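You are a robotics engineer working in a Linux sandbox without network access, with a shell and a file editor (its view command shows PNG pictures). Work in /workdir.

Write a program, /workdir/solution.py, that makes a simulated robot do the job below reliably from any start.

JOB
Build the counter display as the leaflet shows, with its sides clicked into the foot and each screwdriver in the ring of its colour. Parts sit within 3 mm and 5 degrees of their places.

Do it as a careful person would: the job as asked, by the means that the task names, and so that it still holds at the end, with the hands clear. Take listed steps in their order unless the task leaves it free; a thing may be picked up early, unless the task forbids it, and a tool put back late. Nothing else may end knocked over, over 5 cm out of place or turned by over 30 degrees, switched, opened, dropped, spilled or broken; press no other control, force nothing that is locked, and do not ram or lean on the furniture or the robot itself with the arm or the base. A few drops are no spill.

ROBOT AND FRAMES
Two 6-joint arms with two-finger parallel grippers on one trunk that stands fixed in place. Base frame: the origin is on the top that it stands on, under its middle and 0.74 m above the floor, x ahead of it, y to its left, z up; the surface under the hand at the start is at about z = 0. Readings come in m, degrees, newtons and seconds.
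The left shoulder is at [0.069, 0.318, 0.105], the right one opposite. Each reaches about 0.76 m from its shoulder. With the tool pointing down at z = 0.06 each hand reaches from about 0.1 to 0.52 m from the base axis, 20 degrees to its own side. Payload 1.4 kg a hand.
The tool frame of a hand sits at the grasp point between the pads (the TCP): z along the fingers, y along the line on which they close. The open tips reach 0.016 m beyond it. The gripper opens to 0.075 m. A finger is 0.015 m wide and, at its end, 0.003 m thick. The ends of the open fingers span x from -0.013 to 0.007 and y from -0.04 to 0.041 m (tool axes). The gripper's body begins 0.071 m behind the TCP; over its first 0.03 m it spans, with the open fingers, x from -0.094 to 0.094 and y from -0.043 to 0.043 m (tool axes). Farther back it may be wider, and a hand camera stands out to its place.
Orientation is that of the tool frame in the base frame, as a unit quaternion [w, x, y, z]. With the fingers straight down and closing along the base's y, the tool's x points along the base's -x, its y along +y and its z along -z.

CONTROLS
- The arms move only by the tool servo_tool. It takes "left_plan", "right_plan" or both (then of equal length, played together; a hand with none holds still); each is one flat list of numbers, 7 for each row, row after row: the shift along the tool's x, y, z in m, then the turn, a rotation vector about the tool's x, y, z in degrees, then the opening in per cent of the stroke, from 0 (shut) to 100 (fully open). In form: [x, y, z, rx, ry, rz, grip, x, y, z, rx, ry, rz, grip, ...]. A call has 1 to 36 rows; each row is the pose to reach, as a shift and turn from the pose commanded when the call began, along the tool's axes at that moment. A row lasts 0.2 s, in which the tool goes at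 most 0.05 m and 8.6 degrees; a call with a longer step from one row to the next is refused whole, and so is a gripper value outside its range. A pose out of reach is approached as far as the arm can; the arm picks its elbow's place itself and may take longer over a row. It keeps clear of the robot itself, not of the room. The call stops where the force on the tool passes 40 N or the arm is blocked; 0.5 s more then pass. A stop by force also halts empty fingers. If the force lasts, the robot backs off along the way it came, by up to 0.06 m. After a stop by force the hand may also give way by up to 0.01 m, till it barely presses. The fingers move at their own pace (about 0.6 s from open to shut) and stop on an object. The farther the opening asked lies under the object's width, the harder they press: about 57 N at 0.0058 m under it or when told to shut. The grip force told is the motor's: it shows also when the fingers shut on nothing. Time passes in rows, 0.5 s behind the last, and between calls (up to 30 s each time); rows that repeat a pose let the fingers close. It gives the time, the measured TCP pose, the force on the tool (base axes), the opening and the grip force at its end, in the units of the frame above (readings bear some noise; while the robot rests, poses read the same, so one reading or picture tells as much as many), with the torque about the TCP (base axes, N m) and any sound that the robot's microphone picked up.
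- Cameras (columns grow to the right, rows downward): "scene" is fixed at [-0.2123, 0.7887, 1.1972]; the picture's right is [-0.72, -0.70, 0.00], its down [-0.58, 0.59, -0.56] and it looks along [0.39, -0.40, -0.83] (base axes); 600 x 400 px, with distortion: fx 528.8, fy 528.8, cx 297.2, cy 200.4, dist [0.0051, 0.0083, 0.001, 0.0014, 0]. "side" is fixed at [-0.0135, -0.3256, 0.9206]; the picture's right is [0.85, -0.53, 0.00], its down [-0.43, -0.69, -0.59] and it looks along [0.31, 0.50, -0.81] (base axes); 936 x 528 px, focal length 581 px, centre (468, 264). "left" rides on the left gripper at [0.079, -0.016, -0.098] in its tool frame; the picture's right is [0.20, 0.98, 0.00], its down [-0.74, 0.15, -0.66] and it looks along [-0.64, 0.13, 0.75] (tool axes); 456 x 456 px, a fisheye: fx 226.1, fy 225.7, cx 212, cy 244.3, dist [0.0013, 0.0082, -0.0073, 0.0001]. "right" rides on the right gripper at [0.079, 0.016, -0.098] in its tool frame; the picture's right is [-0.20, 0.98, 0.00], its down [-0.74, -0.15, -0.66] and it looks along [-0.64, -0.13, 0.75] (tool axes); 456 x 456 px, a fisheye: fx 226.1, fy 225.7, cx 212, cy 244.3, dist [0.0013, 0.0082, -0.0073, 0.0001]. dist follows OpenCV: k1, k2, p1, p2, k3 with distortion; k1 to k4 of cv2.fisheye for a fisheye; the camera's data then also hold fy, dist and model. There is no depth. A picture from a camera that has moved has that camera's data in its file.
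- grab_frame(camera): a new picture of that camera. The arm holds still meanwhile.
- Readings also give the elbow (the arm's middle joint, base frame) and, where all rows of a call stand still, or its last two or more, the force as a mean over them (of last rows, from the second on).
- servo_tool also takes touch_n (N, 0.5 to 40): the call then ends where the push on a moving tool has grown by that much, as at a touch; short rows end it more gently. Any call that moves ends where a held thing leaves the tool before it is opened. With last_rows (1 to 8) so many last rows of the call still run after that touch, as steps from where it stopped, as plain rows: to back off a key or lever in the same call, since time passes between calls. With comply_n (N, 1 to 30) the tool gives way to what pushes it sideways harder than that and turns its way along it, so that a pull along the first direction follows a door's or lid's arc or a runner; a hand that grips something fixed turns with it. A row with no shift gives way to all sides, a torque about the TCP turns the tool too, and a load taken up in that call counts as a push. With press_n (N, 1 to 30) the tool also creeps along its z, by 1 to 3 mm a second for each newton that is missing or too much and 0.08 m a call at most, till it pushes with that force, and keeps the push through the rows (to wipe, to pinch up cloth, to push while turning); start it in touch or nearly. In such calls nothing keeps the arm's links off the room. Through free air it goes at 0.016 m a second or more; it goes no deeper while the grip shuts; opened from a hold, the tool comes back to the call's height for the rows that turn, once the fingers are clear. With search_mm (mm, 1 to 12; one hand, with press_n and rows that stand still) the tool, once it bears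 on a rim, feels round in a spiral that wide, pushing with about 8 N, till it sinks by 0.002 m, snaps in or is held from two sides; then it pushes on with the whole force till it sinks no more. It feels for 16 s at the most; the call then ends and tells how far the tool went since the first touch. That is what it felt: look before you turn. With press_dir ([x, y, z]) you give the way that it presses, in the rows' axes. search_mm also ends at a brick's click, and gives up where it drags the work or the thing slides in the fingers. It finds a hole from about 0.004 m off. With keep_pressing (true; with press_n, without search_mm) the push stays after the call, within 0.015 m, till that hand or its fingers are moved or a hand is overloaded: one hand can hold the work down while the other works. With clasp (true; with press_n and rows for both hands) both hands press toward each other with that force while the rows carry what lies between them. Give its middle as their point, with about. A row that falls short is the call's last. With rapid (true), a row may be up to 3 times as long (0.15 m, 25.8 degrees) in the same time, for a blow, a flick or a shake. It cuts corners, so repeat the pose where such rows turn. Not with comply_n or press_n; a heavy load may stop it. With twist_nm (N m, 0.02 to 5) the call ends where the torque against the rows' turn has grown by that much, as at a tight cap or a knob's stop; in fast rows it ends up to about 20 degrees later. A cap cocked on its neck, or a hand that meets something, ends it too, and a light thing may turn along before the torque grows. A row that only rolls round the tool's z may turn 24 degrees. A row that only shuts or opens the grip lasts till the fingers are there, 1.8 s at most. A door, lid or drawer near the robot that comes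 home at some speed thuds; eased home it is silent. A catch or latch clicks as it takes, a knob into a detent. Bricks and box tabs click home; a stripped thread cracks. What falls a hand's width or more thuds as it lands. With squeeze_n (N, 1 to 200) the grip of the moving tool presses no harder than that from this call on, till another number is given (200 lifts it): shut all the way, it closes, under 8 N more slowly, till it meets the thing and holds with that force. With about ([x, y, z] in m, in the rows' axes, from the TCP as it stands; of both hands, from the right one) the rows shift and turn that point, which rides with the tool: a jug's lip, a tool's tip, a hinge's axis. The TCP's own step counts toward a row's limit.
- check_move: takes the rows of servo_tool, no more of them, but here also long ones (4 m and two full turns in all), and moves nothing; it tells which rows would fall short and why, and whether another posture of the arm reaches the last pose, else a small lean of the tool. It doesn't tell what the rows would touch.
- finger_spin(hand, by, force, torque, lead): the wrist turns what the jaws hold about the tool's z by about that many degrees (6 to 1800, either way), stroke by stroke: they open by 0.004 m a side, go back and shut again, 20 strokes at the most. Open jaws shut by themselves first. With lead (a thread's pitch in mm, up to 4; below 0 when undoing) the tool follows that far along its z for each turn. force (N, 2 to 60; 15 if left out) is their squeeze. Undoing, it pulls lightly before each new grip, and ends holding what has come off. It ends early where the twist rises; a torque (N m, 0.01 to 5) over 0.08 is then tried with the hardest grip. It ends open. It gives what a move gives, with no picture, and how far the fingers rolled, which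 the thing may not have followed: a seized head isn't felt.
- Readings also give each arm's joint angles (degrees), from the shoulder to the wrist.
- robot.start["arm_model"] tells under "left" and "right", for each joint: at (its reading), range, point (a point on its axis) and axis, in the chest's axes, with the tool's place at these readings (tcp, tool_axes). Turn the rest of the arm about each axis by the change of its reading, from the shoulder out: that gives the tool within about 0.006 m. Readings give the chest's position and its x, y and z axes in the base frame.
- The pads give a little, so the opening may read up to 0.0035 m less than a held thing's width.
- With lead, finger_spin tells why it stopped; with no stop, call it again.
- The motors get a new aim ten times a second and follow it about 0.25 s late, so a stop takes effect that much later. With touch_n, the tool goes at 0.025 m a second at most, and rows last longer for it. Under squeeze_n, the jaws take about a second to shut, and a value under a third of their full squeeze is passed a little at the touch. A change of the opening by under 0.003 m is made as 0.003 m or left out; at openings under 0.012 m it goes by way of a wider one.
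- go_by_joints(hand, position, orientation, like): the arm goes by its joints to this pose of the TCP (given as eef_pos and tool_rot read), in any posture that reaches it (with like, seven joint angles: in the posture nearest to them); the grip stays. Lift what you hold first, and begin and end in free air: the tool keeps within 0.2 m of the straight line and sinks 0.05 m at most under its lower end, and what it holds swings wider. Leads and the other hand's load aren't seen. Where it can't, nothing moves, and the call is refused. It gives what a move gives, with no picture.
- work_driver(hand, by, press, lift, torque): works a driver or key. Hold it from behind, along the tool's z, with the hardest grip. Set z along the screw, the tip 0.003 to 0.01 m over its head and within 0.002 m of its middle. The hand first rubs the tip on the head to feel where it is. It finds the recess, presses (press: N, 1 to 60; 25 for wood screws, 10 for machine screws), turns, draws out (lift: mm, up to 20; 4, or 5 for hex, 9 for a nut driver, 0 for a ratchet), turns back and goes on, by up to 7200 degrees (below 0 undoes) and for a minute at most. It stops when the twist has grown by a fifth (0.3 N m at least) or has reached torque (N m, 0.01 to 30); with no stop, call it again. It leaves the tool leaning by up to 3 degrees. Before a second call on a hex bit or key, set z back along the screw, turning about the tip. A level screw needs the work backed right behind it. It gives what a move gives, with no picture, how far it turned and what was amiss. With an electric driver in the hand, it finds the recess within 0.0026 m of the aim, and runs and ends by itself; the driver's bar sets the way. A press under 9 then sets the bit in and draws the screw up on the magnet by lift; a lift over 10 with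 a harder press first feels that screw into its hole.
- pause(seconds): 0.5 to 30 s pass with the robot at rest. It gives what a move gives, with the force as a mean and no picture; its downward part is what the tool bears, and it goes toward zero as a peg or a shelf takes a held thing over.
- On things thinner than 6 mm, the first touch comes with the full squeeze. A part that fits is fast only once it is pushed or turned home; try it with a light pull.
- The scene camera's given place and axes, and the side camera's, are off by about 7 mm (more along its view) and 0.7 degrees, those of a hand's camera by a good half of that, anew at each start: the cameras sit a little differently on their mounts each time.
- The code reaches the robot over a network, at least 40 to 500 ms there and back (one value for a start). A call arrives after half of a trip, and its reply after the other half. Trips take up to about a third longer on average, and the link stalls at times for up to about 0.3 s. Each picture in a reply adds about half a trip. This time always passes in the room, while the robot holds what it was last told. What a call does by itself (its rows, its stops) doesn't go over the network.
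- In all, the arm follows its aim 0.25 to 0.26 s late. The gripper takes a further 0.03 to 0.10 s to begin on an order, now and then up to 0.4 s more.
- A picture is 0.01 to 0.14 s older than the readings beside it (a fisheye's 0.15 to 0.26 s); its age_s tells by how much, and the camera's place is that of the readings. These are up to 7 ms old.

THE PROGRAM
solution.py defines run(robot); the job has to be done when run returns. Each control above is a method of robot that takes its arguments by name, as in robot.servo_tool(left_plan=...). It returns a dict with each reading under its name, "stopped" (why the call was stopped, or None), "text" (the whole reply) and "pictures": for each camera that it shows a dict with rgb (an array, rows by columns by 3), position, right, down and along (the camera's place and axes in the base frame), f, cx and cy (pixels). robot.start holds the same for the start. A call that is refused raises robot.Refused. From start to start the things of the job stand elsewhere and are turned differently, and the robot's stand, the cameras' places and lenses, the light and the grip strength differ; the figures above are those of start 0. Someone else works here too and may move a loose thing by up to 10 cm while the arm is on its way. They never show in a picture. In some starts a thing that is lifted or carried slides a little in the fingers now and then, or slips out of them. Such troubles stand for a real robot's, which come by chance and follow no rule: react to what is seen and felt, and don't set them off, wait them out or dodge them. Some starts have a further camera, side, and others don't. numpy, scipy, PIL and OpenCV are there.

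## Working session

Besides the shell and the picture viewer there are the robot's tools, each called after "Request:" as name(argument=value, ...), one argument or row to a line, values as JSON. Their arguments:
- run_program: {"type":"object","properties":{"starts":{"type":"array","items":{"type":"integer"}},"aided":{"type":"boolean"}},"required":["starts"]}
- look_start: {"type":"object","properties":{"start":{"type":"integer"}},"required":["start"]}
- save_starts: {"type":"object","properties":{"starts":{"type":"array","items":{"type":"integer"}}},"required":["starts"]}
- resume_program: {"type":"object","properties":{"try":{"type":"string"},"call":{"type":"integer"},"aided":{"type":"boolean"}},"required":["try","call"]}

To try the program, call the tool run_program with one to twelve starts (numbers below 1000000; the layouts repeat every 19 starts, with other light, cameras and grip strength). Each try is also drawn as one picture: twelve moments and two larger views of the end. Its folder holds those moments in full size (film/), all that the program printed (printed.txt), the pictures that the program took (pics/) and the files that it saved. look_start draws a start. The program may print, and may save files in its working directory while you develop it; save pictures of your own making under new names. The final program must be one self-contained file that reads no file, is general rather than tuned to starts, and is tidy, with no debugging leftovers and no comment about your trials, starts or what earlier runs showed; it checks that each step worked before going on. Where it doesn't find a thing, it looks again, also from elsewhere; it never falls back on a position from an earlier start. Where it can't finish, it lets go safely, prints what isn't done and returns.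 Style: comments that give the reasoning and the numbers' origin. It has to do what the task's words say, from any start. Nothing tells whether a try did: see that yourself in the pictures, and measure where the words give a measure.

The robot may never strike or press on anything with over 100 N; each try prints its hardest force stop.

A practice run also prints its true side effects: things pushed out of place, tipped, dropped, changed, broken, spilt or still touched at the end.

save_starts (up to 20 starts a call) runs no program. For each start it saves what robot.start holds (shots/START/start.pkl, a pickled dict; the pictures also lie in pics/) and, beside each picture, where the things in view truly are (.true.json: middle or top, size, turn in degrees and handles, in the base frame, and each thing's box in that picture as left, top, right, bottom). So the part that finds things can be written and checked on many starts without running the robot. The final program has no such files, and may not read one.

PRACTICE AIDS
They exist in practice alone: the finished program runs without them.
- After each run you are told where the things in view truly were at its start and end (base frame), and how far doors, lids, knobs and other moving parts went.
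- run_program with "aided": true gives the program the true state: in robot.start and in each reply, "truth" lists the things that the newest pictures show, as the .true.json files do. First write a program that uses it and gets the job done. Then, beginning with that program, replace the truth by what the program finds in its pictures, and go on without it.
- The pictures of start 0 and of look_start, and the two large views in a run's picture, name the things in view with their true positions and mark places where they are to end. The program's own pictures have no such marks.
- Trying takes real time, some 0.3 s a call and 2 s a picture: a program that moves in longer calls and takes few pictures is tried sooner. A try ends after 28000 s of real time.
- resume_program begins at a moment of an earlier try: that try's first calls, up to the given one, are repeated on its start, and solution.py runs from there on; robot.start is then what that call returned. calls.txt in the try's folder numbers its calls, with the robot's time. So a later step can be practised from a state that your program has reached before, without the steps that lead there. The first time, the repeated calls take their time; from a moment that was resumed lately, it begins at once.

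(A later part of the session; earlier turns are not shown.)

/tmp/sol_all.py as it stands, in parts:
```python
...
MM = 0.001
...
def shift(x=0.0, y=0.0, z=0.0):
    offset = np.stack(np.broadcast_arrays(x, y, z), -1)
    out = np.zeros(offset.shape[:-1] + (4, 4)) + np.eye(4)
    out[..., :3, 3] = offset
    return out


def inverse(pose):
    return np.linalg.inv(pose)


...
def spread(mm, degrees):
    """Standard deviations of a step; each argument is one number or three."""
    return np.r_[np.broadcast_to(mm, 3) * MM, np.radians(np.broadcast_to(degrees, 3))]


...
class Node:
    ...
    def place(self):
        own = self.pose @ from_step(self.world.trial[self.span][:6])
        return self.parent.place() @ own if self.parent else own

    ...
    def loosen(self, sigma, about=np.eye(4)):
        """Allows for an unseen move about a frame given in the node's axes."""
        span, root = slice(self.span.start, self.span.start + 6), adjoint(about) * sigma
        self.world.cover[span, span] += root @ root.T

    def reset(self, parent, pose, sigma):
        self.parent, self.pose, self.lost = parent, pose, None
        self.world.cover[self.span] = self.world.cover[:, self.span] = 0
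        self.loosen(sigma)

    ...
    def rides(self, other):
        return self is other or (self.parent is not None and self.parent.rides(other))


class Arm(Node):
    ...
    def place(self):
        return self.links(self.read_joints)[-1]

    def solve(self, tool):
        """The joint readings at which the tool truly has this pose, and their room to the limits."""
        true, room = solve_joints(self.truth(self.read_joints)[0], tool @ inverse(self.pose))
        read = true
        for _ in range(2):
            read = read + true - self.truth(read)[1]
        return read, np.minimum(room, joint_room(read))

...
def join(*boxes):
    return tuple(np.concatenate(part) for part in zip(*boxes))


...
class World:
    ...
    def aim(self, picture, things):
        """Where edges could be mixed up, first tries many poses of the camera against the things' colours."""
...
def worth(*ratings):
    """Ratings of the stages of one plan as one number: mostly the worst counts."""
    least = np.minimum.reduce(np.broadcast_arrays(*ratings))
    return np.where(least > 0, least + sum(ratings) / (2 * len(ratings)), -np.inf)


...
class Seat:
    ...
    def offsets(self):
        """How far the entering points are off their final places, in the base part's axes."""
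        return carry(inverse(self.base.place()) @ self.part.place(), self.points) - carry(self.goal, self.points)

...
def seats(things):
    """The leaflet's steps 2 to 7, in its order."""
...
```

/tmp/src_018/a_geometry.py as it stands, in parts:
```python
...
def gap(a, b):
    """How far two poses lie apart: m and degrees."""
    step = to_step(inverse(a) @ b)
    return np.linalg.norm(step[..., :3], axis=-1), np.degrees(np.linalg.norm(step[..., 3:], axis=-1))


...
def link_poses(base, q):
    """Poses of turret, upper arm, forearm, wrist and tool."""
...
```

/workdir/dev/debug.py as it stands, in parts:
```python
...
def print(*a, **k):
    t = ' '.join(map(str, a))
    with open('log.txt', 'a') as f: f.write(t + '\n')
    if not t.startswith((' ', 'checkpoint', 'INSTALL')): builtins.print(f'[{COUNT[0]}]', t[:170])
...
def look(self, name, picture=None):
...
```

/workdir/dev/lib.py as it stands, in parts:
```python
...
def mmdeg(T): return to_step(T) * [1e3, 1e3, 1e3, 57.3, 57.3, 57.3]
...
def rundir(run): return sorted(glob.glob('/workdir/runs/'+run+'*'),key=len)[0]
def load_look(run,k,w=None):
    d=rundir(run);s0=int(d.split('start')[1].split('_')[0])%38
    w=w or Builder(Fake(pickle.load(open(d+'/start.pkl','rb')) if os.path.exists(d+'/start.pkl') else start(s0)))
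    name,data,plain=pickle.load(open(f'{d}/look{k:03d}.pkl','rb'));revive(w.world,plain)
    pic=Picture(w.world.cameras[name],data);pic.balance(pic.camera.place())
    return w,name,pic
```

```bash
cd /workdir; cat dev/lib.py; cat dev/ed.py; cat src/b_shapes.py | sed -n 1,200p
```

```text
import time,glob,pickle,json,sys,os
src=''.join(open(f).read()+'\n\n' for f in sorted(glob.glob('/workdir/src/*.py')))
open('/tmp/sol_all.py','w').write(src)
exec(compile(src,'/tmp/sol_all.py','exec'))
np.set_printoptions(precision=2,suppress=True,linewidth=170)
def start(s): return pickle.load(open(f'/workdir/shots/{s}/start.pkl','rb'))
def truth(s):
    out=[]
    for k in (s,(s+19)%38):
        for f in sorted(glob.glob(f'/workdir/shots/{k}/pics/*.true.json')):
            if k!=s and False: continue
            for t in json.load(open(f))['things']:
                if not any(o['name']==t['name'] and np.abs(np.subtract(o['centre'],t['centre'])).max()<.02 for o in out): out.append(t)
        break
    return out
def true_poses(tr):
    P={};sides=[]
    for t in tr:
        n=t['name'];c=np.array(t['centre']);y=t['yaw']
        if n=='display foot': P['foot']=shift(c[0],c[1],0)@turn(2,y+90)
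        elif n.endswith('rail'): P[n]=shift(c[0],c[1],c[2]-.007)@turn(2,y+90)
        elif n=='slotted panel rest': P['rest']=shift(c[0],c[1],0)@turn(2,y+90)
        elif n=='display sign': P['sign']=shift(c[0],c[1],c[2]-.055)@turn(2,y+90)
        elif n=='stepped display side': sides.append(shift(c[0],c[1],c[2]-.076)@turn(2,y+90))
        elif n.endswith('screwdriver') and n.split()[0]+' driver' in DRIVERS and t['size'][2] in (.096,.2):
            st='stubby' in n
            # tip heading = yaw-90
            P[n.split()[0]+' driver']=shift(c[0],c[1],.0125)@turn(2,y-90)@turn(1,-90)@shift(z=-.008 if st else 0)
    sides.sort(key=lambda p:-p[1,3])
    for n,p in zip(('first side','second side'),sides): P[n]=p
    return P
def draw(picture,sights,scale=2,gamma=.8):
    im=(255*(picture.data['rgb']/255.)**gamma).astype('uint8')[...,::-1]
    im=cv2.resize(im,None,fx=scale,fy=scale,interpolation=cv2.INTER_CUBIC)
    eye=picture.camera.place()
    for s in sights:
        px,_=s.project(eye)
        ok=np.ones(len(px),bool)
        if hasattr(s,'found'): ok=(np.abs(((s.found-px)*s.normals).sum(1))<1.2)&(s.clear>.2)
        for p,o in zip(px,ok):
            q=((p+.5)*scale-.5).round().astype(int)
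            if 0<=q[0]<im.shape[1] and 0<=q[1]<im.shape[0]: im[q[1],q[0]]=(0,255,0) if o else (0,0,255); 
            if scale>=2 and 0<=q[0]<im.shape[1]-1 and 0<=q[1]<im.shape[0]-1: im[q[1]:q[1]+2,q[0]:q[0]+2]=im[q[1],q[0]]
    return im
def tile(ims,cols,out):
    h=max(i.shape[0] for i in ims);w=max(i.shape[1] for i in ims)
    o=[np.pad(i,((0,h-i.shape[0]),(0,w-i.shape[1]),(0,0))) for i in ims]
    while len(o)%cols:o.append(o[0]*0)
    cv2.imwrite(out,np.vstack([np.hstack(o[i:i+cols]) for i in range(0,len(o),cols)]))
def truth(s):
    out=[]
    for k in (s%19,s%19+19):
        for f in sorted(glob.glob(f'/workdir/shots/{k}/pics/*.true.json')):
            for t in json.load(open(f))['things']:
                if not any(o['name']==t['name'] and np.abs(np.subtract(o['centre'],t['centre'])).max()<.03 for o in out): out.append(t)
    return out
def revive(world, plain):
    world.restore(([{k: (world.nodes[v[1]] if isinstance(v, tuple) and v[0] == 'node' else v) for k, v in d.items()} for d in plain[0]], plain[1].astype(float)))
def mmdeg(T): return to_step(T) * [1e3, 1e3, 1e3, 57.3, 57.3, 57.3]
class Fake:
    def __init__(s,st): s.start=st
def rundir(run): return sorted(glob.glob('/workdir/runs/'+run+'*'),key=len)[0]
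def load_look(run,k,w=None):
    d=rundir(run);s0=int(d.split('start')[1].split('_')[0])%38
    w=w or Builder(Fake(pickle.load(open(d+'/start.pkl','rb')) if os.path.exists(d+'/start.pkl') else start(s0)))
    name,data,plain=pickle.load(open(f'{d}/look{k:03d}.pkl','rb'));revive(w.world,plain)
    pic=Picture(w.world.cameras[name],data);pic.balance(pic.camera.place())
    return w,name,pic
def sub(f,a,b):
    f='/workdir/src/'+f if '/' not in f else f
    s=open(f).read()
    assert s.count(a)==1,(f,a[:60],s.count(a))
    open(f,'w').write(s.replace(a,b))
def cut(f,a,b,new):
    """replace from the start of a up to the start of b (None: the end)"""
    f='/workdir/src/'+f if '/' not in f else f
    s=open(f).read()
    assert s.count(a)==1,(f,a[:60],s.count(a))
    i=s.index(a);j=len(s) if b is None else s.index(b,i+1)
    open(f,'w').write(s[:i]+new+s[j:])


# ---------------------------------------------------------------------------------------------
# Shapes, in mm. Outer sizes are the parts' own; details were measured in rectified close-ups.
# ---------------------------------------------------------------------------------------------

PURPLE, WOOD, RED, BLUE, YELLOW, GREEN, ORANGE, STEEL, BLACK, PAPER = range(10)
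# Kinds of edge: between two faces, round a dark opening, between two colours on one face, and one
# that is always seen against the background.
RIM, OPENING, PRINT, OUTLINE = range(4)


class Shape:
    """What the cameras and the planner know of a thing."""

    def __init__(self):
        self.edges = np.zeros((0, 15))   # point, tangent, the normals of both faces, colour, kind, slack
        self.probes = np.zeros((0, 5))   # point, colour, +1 where that colour must be and -1 where not
        self.boxes = np.zeros((0, 2, 3))  # middle, half size
        self.shrink = 0.6 * MM           # the boxes hide the thing's own edges only this far inside
        self.proof = 0.7                 # the share of its edges that a picture must bear out
        self.stances = [(np.eye(4), spread(0.1, 0.05))]   # how it may rest, and how exactly

    def edge(self, a, b, normal, other, colour, kind=RIM, spacing=4.0, slack=1.0):
        """Samples along a straight edge. For an opening or a print, `other` points away from the colour."""
        a, b = np.asarray(a, float), np.asarray(b, float)
        length = np.linalg.norm(b - a)
        count = max(1, int(length / spacing))
        points = a + np.outer(np.linspace(0, 1, count + 2)[1:-1], b - a)
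        rest = np.r_[(b - a) / length, unit(np.asarray(normal, float)), unit(np.asarray(other, float)), colour, kind, slack]
        self.edges = np.vstack([self.edges, np.c_[points * MM, np.tile(rest, (count, 1))]])

    def outline(self, corners, normal, colour, kind, spacing=4.0, hole=False):
        """A closed line on a face, anticlockwise about its normal; the colour lies outside a hole."""
        corners = np.asarray(corners, float)
        for a, b in zip(corners, np.roll(corners, -1, 0)):
            self.edge(a, b, normal, np.cross(b - a, normal) * (-1 if hole else 1), colour, kind, spacing)

    def prism(self, corners, depth, colour, spacing=4.0):
        """A flat part: corners of one face, anticlockwise about `depth`, which leads to the other."""
        corners, depth = np.asarray(corners, float), np.asarray(depth, float)
        outward = unit(np.cross(np.roll(corners, -1, 0) - corners, depth))
        for k, (a, b) in enumerate(zip(corners, np.roll(corners, -1, 0))):
            if np.linalg.norm(b - a) > 4:
                self.edge(a, b, -depth, outward[k], colour, spacing=spacing)
                self.edge(a + depth, b + depth, depth, outward[k], colour, spacing=spacing)
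            if np.cross(outward[k - 1], outward[k]) @ depth > 0:
                self.edge(a, a + depth, outward[k - 1], outward[k], colour, spacing=min(spacing, 3.0))

    def loft(self, profile, sides, colour, spacing=3.0):
        """A faceted round part about z from (z, radius) pairs, with corners on the y axis."""
        angles = np.radians(90 + 360 * np.arange(sides) / sides)
        spokes = np.c_[np.cos(angles), np.sin(angles), np.zeros(sides)]
        rings = [spokes * radius + [0, 0, z] for z, radius in profile]
        for low, high in zip(rings, rings[1:]):
            faces = np.cross(np.roll(low, -1, 0) - low, high - low)
            for k in range(sides):
                self.edge(low[k], high[k], faces[k - 1], faces[k], colour, spacing=spacing)
        return rings

    def box(self, low, high):
        low, high = np.array(low) * MM, np.array(high) * MM
        self.boxes = np.concatenate([self.boxes, [[(low + high) / 2, np.abs(high - low) / 2]]])

    def probe(self, x, y, z, colour, sign=1):
        points = np.stack(grid(x, y, z), -1) * MM
        self.probes = np.vstack([self.probes, np.c_[points, np.tile([colour, sign], (len(points), 1))]])

    def skin(self, spacing=0.012):
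        """Points all over the boxes, for the planner."""
        out = []
        for middle, half in self.boxes:
            axes = [np.linspace(-h, h, int(2 * h / spacing) + 2) for h in half]
            points = np.stack(grid(*axes), -1)
            out.append(middle + points[(np.abs(points) > half - 1e-6).sum(1) >= 2])
        return np.vstack(out)


def rectangle(half_x, half_y, z, y=0.0):
    return [(-half_x, y - half_y, z), (half_x, y - half_y, z), (half_x, y + half_y, z), (-half_x, y + half_y, z)]


def circle(radius, y, z, sides):
    """A polygon whose sides touch the circle at their middles, where the samples lie."""
    angles = np.linspace(0, 2 * np.pi, sides, endpoint=False)
    radius = radius / np.cos(np.pi / sides)
    return np.c_[radius * np.cos(angles), y + radius * np.sin(angles), np.full(sides, z)]


def board(half_x, half_y, height, colour, spacing):
    shape = Shape()
    shape.prism(rectangle(half_x, half_y, 0), (0, 0, height), colour, spacing)
    shape.box((-half_x, -half_y, 0), (half_x, half_y, height))
    return shape


# The display's axes: x to its back, y to the left as seen from the front, z up.
SIDE_Y, FOOT_TOP, RAIL_TOP, REST_TOP = 110, 26, 14, 25
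TAB_DEPTH, TENON_HEIGHT, POST_TOP, FORK_X, FORK_BOTTOM = 19, 16, 170, 51, 136
STEPS = {"three-hole rail": (12, 96), "two-hole rail": (-38, 48)}   # tenon's x, step's height on the side
# Ring colours and their y, as in the leaflet's view from above.
RINGS = {"three-hole rail": {RED: 72, BLUE: 0, YELLOW: -72}, "two-hole rail": {GREEN: 36, ORANGE: -36}}
DRIVERS = {"yellow driver": YELLOW, "blue driver": BLUE, "red driver": RED,   # in the leaflet's order
           "orange driver": ORANGE, "green driver": GREEN}
# The rest's slots, as the poses of what stands in them.
IN_REST = {"first side": shift(-0.04, 0.07, REST_TOP * MM), "second side": shift(-0.04, 0, REST_TOP * MM),
           "sign": shift(0, -0.07, 0.005) @ turn(2, 90)}


def foot_shape():
    shape = board(66, 130, FOOT_TOP, PURPLE, 5)
    for y in (-SIDE_Y, SIDE_Y):
        shape.outline(rectangle(35.3, 4.9, FOOT_TOP, y), (0, 0, 1), PURPLE, OPENING, 2.5, hole=True)
    shape.probe(np.linspace(-58, 58, 5), [-123, -90, -45, 0, 45, 90, 123], FOOT_TOP, PURPLE)
    shape.probe([-80, 80], np.linspace(-120, 120, 7), FOOT_TOP / 2, PURPLE, -1)
    shape.probe(np.linspace(-55, 55, 4), [-144, 144], FOOT_TOP / 2, PURPLE, -1)
    return shape


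def rail_shape(rings):
    shape = board(20, 128, RAIL_TOP, WOOD, 4)
    for y in (-SIDE_Y, SIDE_Y):
        shape.outline(rectangle(10.3, 4.9, RAIL_TOP, y), (0, 0, 1), WOOD, OPENING, 2.5, hole=True)
    for colour, y in rings.items():
        shape.outline(circle(18, y, RAIL_TOP, 28), (0, 0, 1), colour, PRINT)
        shape.outline(circle(5.5, y, RAIL_TOP, 8), (0, 0, 1), colour, PRINT, hole=True)
        shape.probe([-9, 9], [y - 9, y + 9], RAIL_TOP, colour)
        shape.probe([-12, 12], y, RAIL_TOP, colour)
        shape.probe(0, [y - 12, y + 12], RAIL_TOP, colour)
        shape.probe([-12, 12], [y - 25, y + 25], RAIL_TOP, WOOD)
    shape.probe([-14, 14], [-122, -100, 100, 122], RAIL_TOP, WOOD)
    shape.probe([-32, 32], np.linspace(-120, 120, 7), RAIL_TOP / 2, WOOD, -1)
    shape.probe(0, [-140, 140], RAIL_TOP / 2, WOOD, -1)
    return shape


def side_shape():
    """The origin lies midway between the shoulders that sit on the foot."""
    def tenon(x, z):
        top = z + TENON_HEIGHT
        return [(x - 10, z), (x - 10, top - 2), (x - 8, top), (x + 8, top), (x + 10, top - 2), (x + 10, z)]

    profile = [(-62, 0), (-62, 48), *tenon(*STEPS["two-hole rail"]), (-14, 48), (-14, 96),
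               *tenon(*STEPS["three-hole rail"]), (40, 96), (40, POST_TOP), (46, POST_TOP), (48, POST_TOP - 3),
               (48, FORK_BOTTOM), (54, FORK_BOTTOM), (54, POST_TOP - 3), (56, POST_TOP), (62, POST_TOP), (62, 0),
               (35, 0), (35, 3 - TAB_DEPTH), (32, -TAB_DEPTH), (-32, -TAB_DEPTH), (-35, 3 - TAB_DEPTH), (-35, 0)]
    shape = Shape()
    shape.stances = [(shift(z=REST_TOP * MM), spread(0.7, (2.5, 0.5, 0)))]   # it can lean in its slot
    shape.prism([(x, -4.5, z) for x, z in profile], (0, 9, 0), WOOD, 3.5)
    for x0, x1, z0, z1 in [(-35, 35, -TAB_DEPTH, 0), (-62, 62, 0, 48), (-14, 62, 48, 96), (-48, -28, 48, 64),
                           (2, 22, 96, 112), (40, 62, 96, POST_TOP)]:
        shape.box((x0, -4.5, z0), (x1, 4.5, z1))
    shape.probe([-56, -30, 0, 30, 56], 0, [8, 40], WOOD)
    shape.probe([-7, 25, 56], 0, [65, 90], WOOD)
    shape.probe([46, 56], 0, [110, 130], WOOD)
    shape.probe([44, 58], 0, [150, 165], WOOD)
    shape.probe(-38, 0, 57, WOOD)
    shape.probe(12, 0, 105, WOOD)
    for x, z in [(-72, 35), (-60, 62), (-38, 78), (-26, 90), (-10, 110), (12, 126), (28, 140), (28, 165),
                 (51, 182), (73, 165), (73, 130), (73, 95), (73, 60)]:
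        shape.probe(x, 0, z, WOOD, -1)
    return shape


def sign_shape():
    """The origin lies at the middle of the lower edge. Both faces bear the same print."""
    shape = board(2.5, 130, 110, PURPLE, 5)
    shape.stances = [(shift(z=5 * MM), spread(0.7, (0.3, 2.5, 0)))]
    shape.probe(0, np.linspace(-118, 118, 7), [22, 98], PURPLE)
    shape.probe(0, [-118, 118], [47, 72], PURPLE)
    shape.probe(0, np.linspace(-118, 118, 7), 120, PURPLE, -1)
    shape.probe(0, [-140, 140], [30, 60, 95], PURPLE, -1)
    return shape


def rest_shape():
    shape = board(138, 88, REST_TOP, WOOD, 6)
    shape.probe(np.linspace(-128, 128, 6), [-40, 35, 80], REST_TOP, WOOD)
    shape.probe([-152, 152], np.linspace(-75, 75, 4), 12, WOOD, -1)
    shape.probe(np.linspace(-120, 120, 5), [-102, 102], 12, WOOD, -1)
    return shape


def driver_shape(colour, stubby):
    """z runs from the handle's front face toward its butt; lying on a flat, x is up."""
    if stubby:
        handle, butt, shaft, blade, radius = [(0, 10), (5, 14.4), (9, 14.4), (18, 11.5), (29, 14.4), (39, 14.4), (50, 11)], 56, 40, 13, 3.0
    else:
        handle, butt, shaft, blade, radius = [(0, 9.5), (6, 14.4), (12, 14.4), (30, 11), (52, 14.4), (93, 14.4)], 100, 100, 12, 2.75
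    shape = Shape()
    shape.shaft, shape.butt, shape.shrink = shaft * MM, butt * MM, 5 * MM
    shape.stances = [(shift(z=12.5 * MM) @ turn(1, -90), spread(0.3, (2, 0.5, 0)))]
    rings = shape.loft(handle, 6, colour)
    for k in range(6):
        for ring, inner, kind in ((rings[0], rings[1], RIM), (rings[-1], rings[-2], PRINT)):
            along = ring[k] - ring[k - 1]
            face = np.cross(along, (inner[k] - ring[k]) * (1 if kind == RIM else -1))
            shape.edge(ring[k - 1], ring[k], face, (0, 0, -1 if kind == RIM else 1), colour, kind, 3)
    shape.loft([(blade - shaft, radius), (0, radius)], 12, STEEL, 4)
    shape.loft([(1 - shaft, radius - 0.8), (blade - shaft, radius - 0.4)], 12, BLACK, 2)
```

```bash
cd /workdir/dev; cat > t30.py <<'E'
exec(open('lib.py').read())
# sign's y against a rigid display, from logged looks
for run,ks in (('020_start0',(153,155,156,157,160,165,170,175,185,195,205,215,225,235)),('020_start9',(96,98,100,105,110,120,130,140,150,160)),('020_start1',(96,98,99,143,145))):
  w=None
  for k in ks:
    if not os.path.exists(rundir(run)+f'/look{k:03d}.pkl'): continue
    w,name,pic=load_look(run,k,w)
    T=w.things;foot=T['foot'];out=[]
    rel={n:mmdeg(inverse(s.goals[0])@inverse(foot.place())@s.part.place()).round(1) for s in seats(T)[:4] for n in [s.part.name]}
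    if k==ks[0]: print(rel)
    sg=T['sign'];flip=int((inverse(foot.place())@sg.place())[0,0]<0);y0=(inverse(foot.place())@sg.place())[1,3]*1e3
    z0=(inverse(foot.place())@sg.place())[2,3]-0.162
    for s in seats(T)[:4]: s.part.reset(foot,s.goals[0],spread(0.15,0.05))
    held=sg.parent is not foot
    sg.reset(foot,shift(0,y0*MM,z0 if held else 0)@seats(T)[4].goals[flip],spread((0.3,3,3 if held else 0.1),(1 if held else 0.05,0.5,0.1)))
    foot.loosen(spread((1,1,0),(0,0,.3)))
    _,S=w.look(name,pic)
    print(run,k,name,'was',round(y0,1),'now',((inverse(foot.place())@sg.place())[:3,3]*1e3-[51,0,162]).round(1),' '.join(f'{t.name[:6]}:{s.support:.2f}/{s.worth.sum():.0f}' for t,s in S.items() if t.rides(foot)))
E
python3 t30.py
```

```text
{'first side': array([-0.3,  0.4,  0.7,  0. ,  0.1,  0.4]), 'second side': array([ 0.2, -0.2,  1. , -0.1, -0.1, -0. ]), 'three-hole rail': array([ 0.5,  0.2,  1.1, -0.1,  0.4, -0. ]), 'two-hole rail': array([ 0.2,  0.9,  0.9, -0.3, -0.1, -0. ])}
020_start0 153 left was 2.5 now [ 0.3  1.3 28. ] foot:1.00/11 sign:0.99/126 first :0.89/93 second:0.76/73 three-:0.92/283
020_start0 155 left was 0.3 now [ 0.5 -0.5  3.2] foot:0.94/11 sign:0.98/132 first :0.90/80 second:0.80/62 three-:0.92/283
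020_start0 156 left was 0.0 now [ 0.3 -1.7 -0.1] foot:1.00/11 sign:1.00/146 first :0.89/79 second:0.79/60 three-:0.91/283
020_start0 157 right was -0.9 now [0.  1.7 0. ] sign:0.83/64 first :0.74/35 second:0.96/23 three-:0.92/94 two-ho:0.95/38
020_start0 160 left was -0.5 now [-0.  -0.5 -0. ] foot:0.52/46 first :1.00/26
020_start0 165 left was -0.5 now [-0.  -0.5  0. ] foot:0.77/168 first :0.90/77 second:0.84/31 three-:1.00/16 two-ho:0.87/77
020_start0 170 right was -0.9 now [ 0.  -2.4 -0.1] foot:0.64/9 sign:0.90/125 first :0.77/62 second:0.94/90 three-:0.90/236 two-ho:0.90/29
020_start0 175 right was -1.7 now [ 0.1 -2.5 -0.1] foot:0.64/9 sign:0.90/125 first :0.80/62 second:0.93/91 three-:0.88/236 two-ho:0.87/30
020_start0 185 left was -2.0 now [-0. -2. -0.] 
020_start0 195 right was -2.0 now [ 0.2 -1.7 -0. ] foot:0.53/21 sign:0.87/48 first :0.52/57 second:0.88/14 three-:0.88/117 two-ho:0.88/103 yellow:0.90/62
020_start0 205 left was -2.1 now [-0.  -2.1 -0. ] foot:0.77/101 first :0.93/27 second:0.72/52 three-:0.95/14 two-ho:0.61/13 yellow:0.75/43 blue d:0.67/36
020_start0 215 right was -2.2 now [ 0.  -3.1 -0.1] sign:0.86/108 first :0.69/35 second:1.00/8 three-:0.75/55 two-ho:0.93/43 yellow:0.93/41 blue d:0.87/37
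020_start0 225 left was -2.2 now [-0.  -2.2  0. ] 
020_start0 235 left was -2.2 now [-0.  -3.1  0.1] foot:0.68/149 sign:0.72/71 first :0.94/90 second:0.84/91 three-:0.85/152 two-ho:0.92/128 yellow:0.78/58 blue d:0.77/56 red dr:0.84/67 orange:0.59/57
{'first side': array([-0. ,  0.3,  0.6, -0.1, -0.3, -0.1]), 'second side': array([-0.2, -0.6,  0.9, -0.2, -0.2, -0. ]), 'three-hole rail': array([ 0. ,  0.5,  1. , -0. , -0.1,  0. ]), 'two-hole rail': array([ 0.2, -0.3,  0.2, -0.2,  0. , -0.1])}
020_start9 96 right was 3.0 now [0.4 3.3 2. ] sign:0.99/145 first :0.83/67 second:0.85/56 three-:0.85/191
020_start9 98 right was 3.0 now [0.4 3.2 3.2] sign:0.99/145 first :0.87/68 second:0.80/57 three-:0.86/191
020_start9 100 right was 0.8 now [ 0.2  1.9 -0.1] sign:1.00/157 first :0.88/65 second:0.81/55 three-:0.84/190
020_start9 105 right was 1.7 now [-0.2  3.  -0. ] foot:0.00/8 sign:0.94/98 three-:0.79/39 two-ho:0.94/10
020_start9 110 left was 2.1 now [-0.3  3.6 -0. ] foot:0.79/9 sign:0.80/66 second:0.81/43 three-:0.80/85 two-ho:0.76/36
020_start9 120 left was 2.2 now [-0.   2.2  0. ] foot:0.77/105 first :1.00/81 second:0.71/23 two-ho:0.98/13
020_start9 130 left was 2.2 now [-0.3  1.1 -0.1] sign:0.88/77 second:0.79/39 three-:0.79/104 yellow:0.91/60
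020_start9 140 left was 2.4 now [-0.   2.4  0. ] foot:1.00/24
020_start9 150 right was 2.4 now [ 0.2  2.3 -0.1] foot:0.35/7 sign:0.86/120 first :0.69/76 second:0.82/74 three-:0.87/256 two-ho:0.70/106 yellow:0.67/66 blue d:0.69/69
020_start9 160 right was 2.3 now [0.  2.3 0. ] 
{'first side': array([-0.1,  0.4,  0.7,  0.1, -0.2, -0.1]), 'second side': array([-0. , -0.3,  0.5,  0.1, -0.2,  0.1]), 'three-hole rail': array([-0.3,  0.2,  1.1,  0.2,  0.3,  0.2]), 'two-hole rail': array([-0.3,  0.1,  0.5,  0.2, -1. ,  0.1])}
020_start1 96 left was -0.5 now [ 0.4 -1.9  4.8] foot:0.20/10 sign:0.89/157 first :0.91/72 second:0.91/71 three-:0.94/297 two-ho:0.81/93
020_start1 98 left was 0.0 now [ 0.4 -1.3  5.2] foot:0.05/10 sign:0.89/157 first :0.95/72 second:0.92/71 three-:0.93/293 two-ho:0.81/93
020_start1 99 left was 0.0 now [ 0.2 -0.9 -0.1] foot:0.00/10 sign:0.91/184 first :0.95/71 second:0.91/70 three-:0.93/293 two-ho:0.80/93
020_start1 143 right was 0.2 now [0.  2.7 1.1] sign:0.56/52 first :0.86/24 second:0.83/73 three-:0.79/71
020_start1 145 left was 0.0 now [ 0.  -1.8 -0.2] sign:0.99/152 first :0.89/65 second:0.86/64 three-:0.88/276
```

```bash
cd /workdir; sed -n 218,254p runs/020_start9/log.txt | cut -c1-200; cat runs/020_start9/calls.txt | sed -n 272,298p | cut -c1-260
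```

```text
     in hand w 0.0043 [-1.1  0.6 -0.2 -0.  -1.2  1. ]
checkpoint sign_above call 267 time 583.5
  look 85 left c268 t584 [ 0.1  0.4  0.8  0.  -0.1 -0.1] leaflet:0.26/25 foot:0.77/11 rest:0.88/32 sign:0.81/120 second:0.79/58 three:0.92/106 two:0.72/47
  look 86 right c269 t584 [ 1.3 -1.8 -0.6 -0.4 -0.  -0.1] leaflet:0.16/13 sign:0.98/142 first:0.91/87 second:0.82/73 three:0.86/200 blue:0.68/7
     in hand w 0.0043 [-1.1  1.3  0.1 -0.1  0.4  0.1]
     seen [ 0.1  8.3 49.8  0.8  8.7 36.3] rot [-3.5 -0.8  0.2]
  look 87 left c272 t589 [-0.2  0.2 -0.1  0.  -0.  -0. ] leaflet:0.28/26 foot:0.72/9 rest:0.93/33 sign:0.84/120 second:0.82/59 three:0.94/107 two:0.68/46
  look 88 right c273 t589 [ 0.3 -0.1 -0.  -0.  -0.  -0. ] leaflet:0.22/12 sign:0.98/144 first:0.92/87 second:0.86/73 three:0.85/198 blue:0.68/7
     in hand w 0.0043 [-0.9  1.3  0.5  0.   0.4  0.1]
     seen [-1.1  1.7 36.7 -0.5  1.7 36.5] rot [-0.1 -0.4  0.2]
     bear () [-0.4 -0.7 30.9 -0.1 -0.7 31.7] rot [ 0.2 -0.3  0.1] F [ 0.7 -0.9  1.1]
  look 89 left c276 t595 [-0.2 -0.2  0.6 -0.  -0.  -0. ] leaflet:0.28/26 foot:0.63/8 rest:0.88/29 sign:0.84/117 second:0.91/57 three:0.94/111 two:0.74/46
  look 90 right c277 t595 [ 0.2  0.   0.  -0.  -0.  -0. ] leaflet:0.13/10 sign:0.96/140 first:0.93/81 second:0.85/71 three:0.84/198 blue:0.84/7
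     in hand w 0.0043 [-0.9  1.2  0.3 -0.1  0.4  0.1]
     seen [-0.4  1.4 29.8  0.4  1.4 30.1] rot [ 0.1 -0.2  0.2]
  look 91 left c280 t601 [ 0.4  0.5  0.3  0.2  0.  -0.2] leaflet:0.27/28 rest:0.90/26 sign:0.86/103 first:0.81/21 second:0.89/52 three:0.97/141 two:0.71/51
  look 92 right c281 t601 [ 0.   0.1 -0.   0.   0.   0. ] leaflet:0.18/7 sign:0.97/145 first:0.84/68 second:0.86/56 three:0.87/192 blue:0.71/7
     in hand w 0.0043 [-0.1  0.7 -0.2 -0.4  0.3  0.2]
     seen [0.3 3.7 4.1 0.4 3.7 2.9] rot [-0.3 -0.2  0. ]
  look 93 left c283 t605 [0.3 0.2 0.  0.  0.1 0. ] leaflet:0.28/29 rest:0.89/25 sign:0.83/101 first:1.00/21 second:0.90/52 three:0.96/141 two:0.66/50
  look 94 right c284 t605 [-0.1  0.1 -0.1  0.   0.  -0. ] leaflet:0.26/7 sign:0.98/145 first:0.84/67 second:0.85/56 three:0.85/192 blue:0.59/7
     in hand w 0.0043 [-0.1  0.7 -0.5 -0.5  0.3  0.2]
     seen [0.3 3.4 2.8 0.5 3.4 2.3] rot [-0.1 -0.1  0.1]
  look 95 left c286 t608 [ 0.2  0.   0.  -0.   0.1 -0. ] leaflet:0.28/29 rest:0.88/25 sign:0.85/101 first:1.00/21 second:0.89/52 three:0.97/141 two:0.66/50
  look 96 right c287 t608 [-0.   0.1 -0.   0.  -0.  -0. ] leaflet:0.38/7 sign:0.98/145 first:0.84/67 second:0.83/56 three:0.86/192 blue:0.64/7
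     in hand w 0.0043 [-0.   0.7 -0.4 -0.5  0.3  0.2]
     seen [0.5 3.4 2.9 0.6 3.4 2.4] rot [-0.1 -0.   0. ]
  look 97 left c290 t614 [ 0.2  0.1 -0.1 -0.   0.1 -0. ] leaflet:0.31/29 rest:0.92/26 sign:0.89/101 first:1.00/20 second:0.87/53 three:0.97/140 two:0.68/51
  look 98 right c291 t614 [-0.1  0.1 -0.1  0.  -0.  -0. ] leaflet:0.18/7 sign:0.98/145 first:0.87/68 second:0.82/56 three:0.87/192 blue:0.55/7
     in hand w 0.0043 [ 0.   0.7 -0.5 -0.4  0.2  0.2]
     seen [0.5 3.4 4.  0.5 3.4 3.7] rot [-0.1  0.1  0. ]
     bear () [ 0.1  0.4 17.3  0.1  0.4 18.6] rot [0.3 0.4 0. ] F [-2.1  0.9  1. ]
     bear () [ 0.2 -0.   1.9  0.4 -0.   1.5] rot [-0.1  0.1  0.1] F [ 2.3 -0.4  0.7]
  look 99 left c296 t624 [ 0.5 -0.9  1.3 -0.  -0.1 -0.3] rest:0.81/28 leaflet:0.46/40 sign:0.86/70 first:0.98/44 second:0.85/33 three:0.96/133 two:0.82/56
  look 100 right c297 t624 [-0.1  0.1 -0.2  0.  -0.   0. ] leaflet:0.27/6 sign:0.99/157 first:0.85/66 second:0.80/55 three:0.85/192 blue:0.80/7
     confirm [-0.5  1.7 -0.2  0.2  1.7  0.1] rot [ 0.1 -0.   0.2]
 DONE sign [-0.5  1.7 -0.2  0.2  1.7  0.1] rot [ 0.1 -0.   0.2]
272 589.6 s grab_frame
273 590.6 s grab_frame
274 592.8 s servo_tool
275 595.3 s servo_tool
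276 595.6 s grab_frame
277 596.6 s grab_frame
278 599.6 s servo_tool
279 601.0 s servo_tool
280 601.3 s grab_frame
281 602.6 s grab_frame
282 604.7 s servo_tool
283 605.0 s grab_frame
284 606.1 s grab_frame
285 608.3 s servo_tool
286 608.7 s grab_frame
287 610.1 s grab_frame
288 612.4 s servo_tool
289 613.9 s servo_tool
290 614.2 s grab_frame
291 615.2 s grab_frame
292 618.0 s servo_tool
293 620.0 s servo_tool
294 621.5 s servo_tool
295 624.4 s servo_tool
296 624.7 s grab_frame
297 625.6 s grab_frame
298 632.9 s servo_tool
```

```bash
cd /workdir/dev; cat > t31.py <<'E'
exec(open('lib.py').read())
w=None
for k in range(87,101):
    w,name,pic=load_look('020_start9',k,w)
    T=w.things;foot=T['foot'];sg=T['sign'];a=w.arms['left']
    print(k,name,'foot',(foot.place()[:3,3]*1e3).round(1),'sign',((inverse(foot.place())@sg.place())[:3,3]*1e3-[51,0,162]).round(1),'arm',(a.place()[:3,3]*1e3).round(1),'read',(a.read[:3,3]*1e3).round(1),'aim',(a.aim[:3,3]*1e3).round(1),mmdeg(a.pose).round(1))
E
python3 t31.py
```

```text
87 left foot [294.5 -48.9  -0.1] sign [-0.4  1.8 37. ] arm [337.5   9.1 295.9] read [359.4   8.5 295.3] aim [359.7   6.8 296.9] [-0.4  0.3  0.7  0.1 -0.1 -0.1]
88 right foot [294.6 -48.9  -0.1] sign [-1.4  1.  37.4] arm [337.4   9.2 296.1] read [359.4   8.5 295.3] aim [359.7   6.8 296.9] [-0.5  0.1  0.5  0.2 -0.1 -0.1]
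89 left foot [294.5 -48.9  -0.1] sign [ 0.1  1.9 30. ] arm [338.    9.7 289.3] read [359.9   8.9 288.6] aim [359.7   7.  285.7] [-0.3  0.2  0.5  0.2 -0.1 -0.2]
90 right foot [294.5 -48.8  -0.1] sign [-0.6  0.8 30.6] arm [337.9   9.1 289.2] read [359.9   8.9 288.6] aim [359.7   7.  285.7] [-0.6  0.   1.1  0.2 -0.1 -0.2]
91 left foot [294.6 -48.8  -0.1] sign [0.1 3.2 4. ] arm [338.2  10.4 263.5] read [359.5   9.7 262.9] aim [359.6   7.4 263.8] [-0.4  0.2  0.9  0.1 -0.1 -0.2]
92 right foot [294.6 -48.8  -0.1] sign [-0.5  3.4  4.6] arm [338.7  10.3 263.6] read [359.5   9.7 262.9] aim [359.6   7.4 263.8] [-0.6  0.7  0.9  0.3  0.  -0.3]
93 left foot [294.6 -48.9  -0.1] sign [-0.6  2.9  2.4] arm [337.9   9.5 262.2] read [358.5   9.1 261.7] aim [359.    6.8 263.6] [-0.5  0.8  1.2  0.3  0.  -0.3]
94 right foot [294.4 -49.2  -0.1] sign [-0.4  2.9  3.2] arm [338.4   9.7 262.3] read [358.5   9.1 261.7] aim [359.    6.8 263.6] [-0.6  1.2  1.   0.2  0.  -0.4]
95 left foot [294.5 -49.   -0.1] sign [0.  3.3 2.7] arm [338.1   9.5 262.3] read [358.2   8.8 261.8] aim [358.4   6.4 263.5] [-0.4  1.3  1.   0.2  0.  -0.4]
96 right foot [294.4 -49.2  -0.1] sign [-0.3  3.   3. ] arm [338.4   9.6 262.4] read [358.2   8.8 261.8] aim [358.4   6.4 263.5] [-0.4  1.6  0.9  0.2  0.  -0.4]
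97 left foot [294.4 -49.2  -0.1] sign [0.1 2.9 3.8] arm [338.    9.2 263.5] read [357.8   8.3 262.9] aim [357.9   6.1 264.2] [-0.4  1.6  0.8  0.2  0.  -0.4]
98 right foot [294.4 -49.3  -0.1] sign [-0.4  3.   4. ] arm [338.3   9.4 263.5] read [357.8   8.3 262.9] aim [357.9   6.1 264.2] [-0.4  1.9  0.7  0.1  0.  -0.5]
99 left foot [294.4 -49.2  -0.1] sign [ 0.  0. -0.] arm [333.4  55.9 293.1] read [354.5  54.3 291.6] aim [354.6  52.5 292.7] [-0.1  1.   0.3  0.1  0.  -0.2]
100 right foot [294.4 -48.9  -0.1] sign [-0.4  0.8 -0.3] arm [334.   54.6 292.5] read [354.5  54.3 291.6] aim [354.6  52.5 292.7] [-0.3  1.3  1.7  0.3 -0.1 -0.4]
```

```bash
cd /workdir/dev; cat ../src/a_geometry.py | sed -n 1,110p; grep -n "def centre" -A8 ../runs/020_start9/*.py ../solution.py | head -30; ls ../runs/020_start9 | grep -v look
```

```text
import cv2
import numpy as np
from scipy.sparse.csgraph import dijkstra
from scipy.spatial.transform import Rotation

MM = 0.001
HANDS = ("left", "right")


class Trouble(Exception):
    """A step did not work out; the text says what was seen or felt."""


# ---------------------------------------------------------------------------------------------
# Poses (4 x 4, m and degrees; most helpers also take stacks of them)
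# ---------------------------------------------------------------------------------------------

def turn(axis, degrees):
    """Pose that turns about axis 0, 1 or 2."""
    angle = np.radians(degrees)
    i, j = (axis + 1) % 3, (axis + 2) % 3
    out = np.zeros(np.shape(angle) + (4, 4))
    out[..., 3, 3] = out[..., axis, axis] = 1
    out[..., i, i] = out[..., j, j] = np.cos(angle)
    out[..., j, i] = np.sin(angle)
    out[..., i, j] = -np.sin(angle)
    return out


def shift(x=0.0, y=0.0, z=0.0):
    offset = np.stack(np.broadcast_arrays(x, y, z), -1)
    out = np.zeros(offset.shape[:-1] + (4, 4)) + np.eye(4)
    out[..., :3, 3] = offset
    return out


def inverse(pose):
    return np.linalg.inv(pose)


def carry(pose, points):
    """The points (n x 3) moved by the pose or by each pose of a stack."""
    return np.asarray(points, float) @ np.swapaxes(pose[..., :3, :3], -1, -2) + (
        pose[..., None, :3, 3] if np.ndim(points) > 1 else pose[..., :3, 3])


def from_step(step):
    """Pose from six numbers: shift (m) and rotation vector (rad)."""
    step = np.asarray(step, float)
    out = shift(step[..., 0], step[..., 1], step[..., 2])
    out[..., :3, :3] = Rotation.from_rotvec(step[..., 3:]).as_matrix()
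    return out


def to_step(pose):
    return np.concatenate([pose[..., :3, 3], Rotation.from_matrix(pose[..., :3, :3]).as_rotvec()], -1)


def gap(a, b):
    """How far two poses lie apart: m and degrees."""
    step = to_step(inverse(a) @ b)
    return np.linalg.norm(step[..., :3], axis=-1), np.degrees(np.linalg.norm(step[..., 3:], axis=-1))


def between(a, b, shares):
    """Poses on the straight way from a to b."""
    return a @ from_step(np.multiply.outer(shares, to_step(inverse(a) @ b)))


def adjoint(pose):
    """Takes a small step (see from_step) in the pose's own axes to one in the outer axes."""
    out = np.zeros((6, 6))
    out[:3, :3] = out[3:, 3:] = pose[:3, :3]
    out[:3, 3:] = np.cross(pose[:3, 3], pose[:3, :3].T).T
    return out


def spread(mm, degrees):
    """Standard deviations of a step; each argument is one number or three."""
    return np.r_[np.broadcast_to(mm, 3) * MM, np.radians(np.broadcast_to(degrees, 3))]


def heading(direction):
    return np.degrees(np.arctan2(direction[..., 1], direction[..., 0]))


def wrap(degrees):
    return (degrees + 180) % 360 - 180


def unit(vectors):
    return vectors / np.maximum(np.linalg.norm(vectors, axis=-1, keepdims=True), 1e-12)


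def ramp(x, zero, one):
    return np.clip((x - zero) / (one - zero), 0, 1)


def box_distance(local, half):
    beyond = np.abs(local) - half
    return np.linalg.norm(np.maximum(beyond, 0), axis=-1) + np.minimum(beyond.max(-1), 0)


def grid(*axes):
    """All combinations of the given values, one flat array for each argument."""
    return [a.ravel() for a in np.meshgrid(*axes, indexing="ij")]


# ---------------------------------------------------------------------------------------------
# Kinematics. Lengths and ranges are those of robot.start["arm_model"] with its joints put upright.
../runs/020_start9/solution.py:1991:    def centre(self, seat, spot):
../runs/020_start9/solution.py-1992-        """The sign has no stop along its forks, so it is slid to the middle just over their ground."""
../runs/020_start9/solution.py-1993-        for _ in range(4):
../runs/020_start9/solution.py-1994-            self.move(seat.part.parent, seat.tool(0.005, spot), 0.0015, pace=0.005)
../runs/020_start9/solution.py-1995-            self.sight_in(seat)
../runs/020_start9/solution.py-1996-            if abs(seat.offsets()[:, 1].mean()) < 0.0008:
../runs/020_start9/solution.py-1997-                return
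../runs/020_start9/solution.py-1998-
../runs/020_start9/solution.py-1999-    def press(self, seat, arm, hold):
--
../solution.py:1991:    def centre(self, seat, spot):
../solution.py-1992-        """The sign has no stop along its forks, so it is slid to the middle just over their ground."""
../solution.py-1993-        for _ in range(4):
../solution.py-1994-            self.move(seat.part.parent, seat.tool(0.005, spot), 0.0015, pace=0.005)
../solution.py-1995-            self.sight_in(seat)
../solution.py-1996-            if abs(seat.offsets()[:, 1].mean()) < 0.0008:
../solution.py-1997-                return
../solution.py-1998-
../solution.py-1999-    def press(self, seat, arm, hold):
blue.ck
blue_above.ck
calls.txt
film
film.png
first.ck
first_above.ck
front.ck
green.ck
green_above.ck
log.txt
orange.ck
orange_above.ck
pics
printed.txt
red.ck
red_above.ck
second.ck
second_above.ck
sign.ck
sign_above.ck
solution.py
start.pkl
three.ck
three_above.ck
two.ck
two_above.ck
yellow.ck
yellow_above.ck
```

```bash
cd /workdir/dev; cat > t31.py <<'E'
exec(open('lib.py').read())
w=None
for k in (91,93,95,97):
    w,name,pic=load_look('020_start9',k,w)
    T=w.things;foot=T['foot'];sg=T['sign'];a=w.arms['left']
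    s=seats(T)[4];s.goal=s.goals[int((inverse(foot.place())@sg.place())[0,0]<0)]
    tool=s.tool(0.005,(0,0))
    print(k,gap(a.place(),tool),tool[:3,3]*1e3,a.place()[:3,3]*1e3,s.offsets().ravel()*1e3)
    j=a.solve(tool)[0];print(link_poses(a.base,j)[-1][:3,3]*1e3,a.read[:3,3]*1e3,a.aim[:3,3]*1e3)
E
python3 t31.py; sed -n 110,180p ../src/a_geometry.py
```

```text
91 (np.float64(0.0028090398211444057), np.float64(0.37564503744017896)) [338.12   7.64 264.2 ] [338.19  10.36 263.48] [-0.01  3.21  4.6   0.31  3.22  3.41]
[359.43   6.98 263.7 ] [359.48   9.68 262.92] [359.58   7.39 263.81]
93 (np.float64(0.0036996929308961506), np.float64(0.1968662901849933)) [338.58   6.86 264.66] [337.87   9.5  262.17] [-0.28  2.93  2.65 -0.83  2.94  2.15]
[359.23   6.45 264.2 ] [358.47   9.07 261.66] [358.99   6.82 263.57]
95 (np.float64(0.0037268496381251885), np.float64(0.16061527757672178)) [338.44   6.54 264.54] [338.14   9.54 262.34] [ 0.13  3.27  2.96 -0.05  3.27  2.38]
[358.5    5.85 264.07] [358.15   8.82 261.81] [358.43   6.37 263.5 ]
97 (np.float64(0.003044750178615791), np.float64(0.11927253210580603)) [338.39   6.44 264.62] [337.99   9.22 263.46] [ 0.16  2.93  3.91 -0.01  2.93  3.64]
[358.18   5.53 264.15] [357.76   8.3  262.93] [357.92   6.1  264.23]
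# Kinematics. Lengths and ranges are those of robot.start["arm_model"] with its joints put upright.
# Joints: base yaw, shoulder, elbow, wrist pitch, wrist yaw, roll, in the same sense for both arms.
# ---------------------------------------------------------------------------------------------

SHOULDER_OUT, UPPER_ARM, FOREARM, FOREARM_RISE, WRIST = 0.02, 0.264, 0.245, 0.06, 0.074
WRIST_TO_TCP = shift(0.044, 0, 0.1663)
DOWN = turn(1, 180)
JOINT_LOW = np.array([-148.0, -88, 2, -88, -88, -118])
JOINT_HIGH = np.array([148.0, 118, 175, 88, 88, 118])


def link_poses(base, q):
    """Poses of turret, upper arm, forearm, wrist and tool."""
    turret = base @ turn(2, q[..., 0])
    upper = turret @ shift(SHOULDER_OUT) @ turn(1, q[..., 1])
    fore = upper @ shift(z=UPPER_ARM) @ turn(1, q[..., 2] - 90)
    wrist = fore @ shift(FOREARM, 0, FOREARM_RISE) @ turn(1, q[..., 3] - 90)
    tool = wrist @ shift(z=-WRIST) @ turn(0, -q[..., 4]) @ DOWN @ turn(2, q[..., 5]) @ WRIST_TO_TCP
    return turret, upper, fore, wrist, tool


def joint_axes(base, q):
    """The steps of the tool in base axes (see from_step) for one radian of each joint: 6 x 6."""
    turret, upper, fore, wrist, tool = link_poses(base, q)
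    centre = wrist @ shift(z=-WRIST)
    frames = [(turret, 2, 1), (upper, 1, 1), (fore, 1, 1), (wrist, 1, 1), (centre, 0, -1),
              (tool @ inverse(WRIST_TO_TCP), 2, 1)]
    return np.stack([sign * adjoint(frame)[:, 3 + axis] for frame, axis, sign in frames], 1)


def weight_torques(q):
    """Rough torques (N m) of the arm's own weight on its joints; only their trend matters."""
    shoulder, fore, pitch = np.radians(np.moveaxis(np.cumsum(q[..., 1:4], -1), -1, 0))
    yaw, roll = np.radians(q[..., 4]), np.radians(q[..., 5])
    on_pitch = np.sin(pitch) * (0.8 + 0.45 * np.cos(yaw))
    on_elbow = on_pitch + 4.0 * np.sin(fore) - 1.1 * np.cos(fore)
    return np.stack([0 * yaw, on_elbow + 7.2 * np.sin(shoulder), on_elbow, on_pitch, 0.45 * np.cos(pitch) * np.sin(yaw),
                     -0.07 * np.sin(pitch) * np.sin(roll)], -1)


def solve_joints(base, tool):
    """Joint angles (elbow up) for a tool pose, and the degrees left to the nearest limit."""
    tool = inverse(base) @ tool
    centre = (tool @ inverse(WRIST_TO_TCP))[..., :3, 3]
    yaw = heading(centre)
    along = (turn(2, -yaw) @ tool)[..., :3, 2]
    wrist_yaw = -np.degrees(np.arcsin(np.clip(along[..., 1], -1, 1)))
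    pitch = (np.arctan2(along[..., 0], along[..., 2]) + 0.5) % (2 * np.pi) - 0.5
    radius = np.hypot(centre[..., 0], centre[..., 1])
    out = radius - SHOULDER_OUT - WRIST * np.sin(pitch)
    up = centre[..., 2] - WRIST * np.cos(pitch)
    fore = np.hypot(FOREARM, FOREARM_RISE)
    cosine = (out ** 2 + up ** 2 - UPPER_ARM ** 2 - fore ** 2) / (2 * UPPER_ARM * fore)
    bend = np.arccos(np.clip(cosine, -1, 1))
    shoulder = np.degrees(np.arctan2(out, up) - np.arctan2(fore * np.sin(bend), UPPER_ARM + fore * np.cos(bend)))
    elbow = np.degrees(bend + np.arctan2(FOREARM_RISE, FOREARM))
    pitch = np.degrees(pitch)
    rest = inverse(turn(2, yaw) @ turn(1, pitch - 180) @ turn(0, -wrist_yaw) @ DOWN) @ tool
    q = np.stack([yaw, shoulder, elbow, pitch - shoulder - elbow, wrist_yaw, heading(rest[..., :3, 0])], -1)
    return q, np.where(cosine < 1, joint_room(q), -1.0)


def joint_room(q):
    """Degrees to the nearest limit. Postures near the singular ones (elbow stretched, wrist turned
    square, wrist over the base axis) count as limits: small tool moves need wide joint moves there."""
    room = np.minimum(q - JOINT_LOW, JOINT_HIGH - q).min(-1)
    shoulder, fore, pitch = np.radians(np.moveaxis(np.cumsum(q[..., 1:4], -1), -1, 0))
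    radius = (SHOULDER_OUT + UPPER_ARM * np.sin(shoulder) + FOREARM * np.sin(fore)
              - FOREARM_RISE * np.cos(fore) + WRIST * np.sin(pitch))
    return np.minimum.reduce([room, (q[..., 2] - 25) / 2, 78 - np.abs(q[..., 4]), (radius - 0.09) * 300])
```

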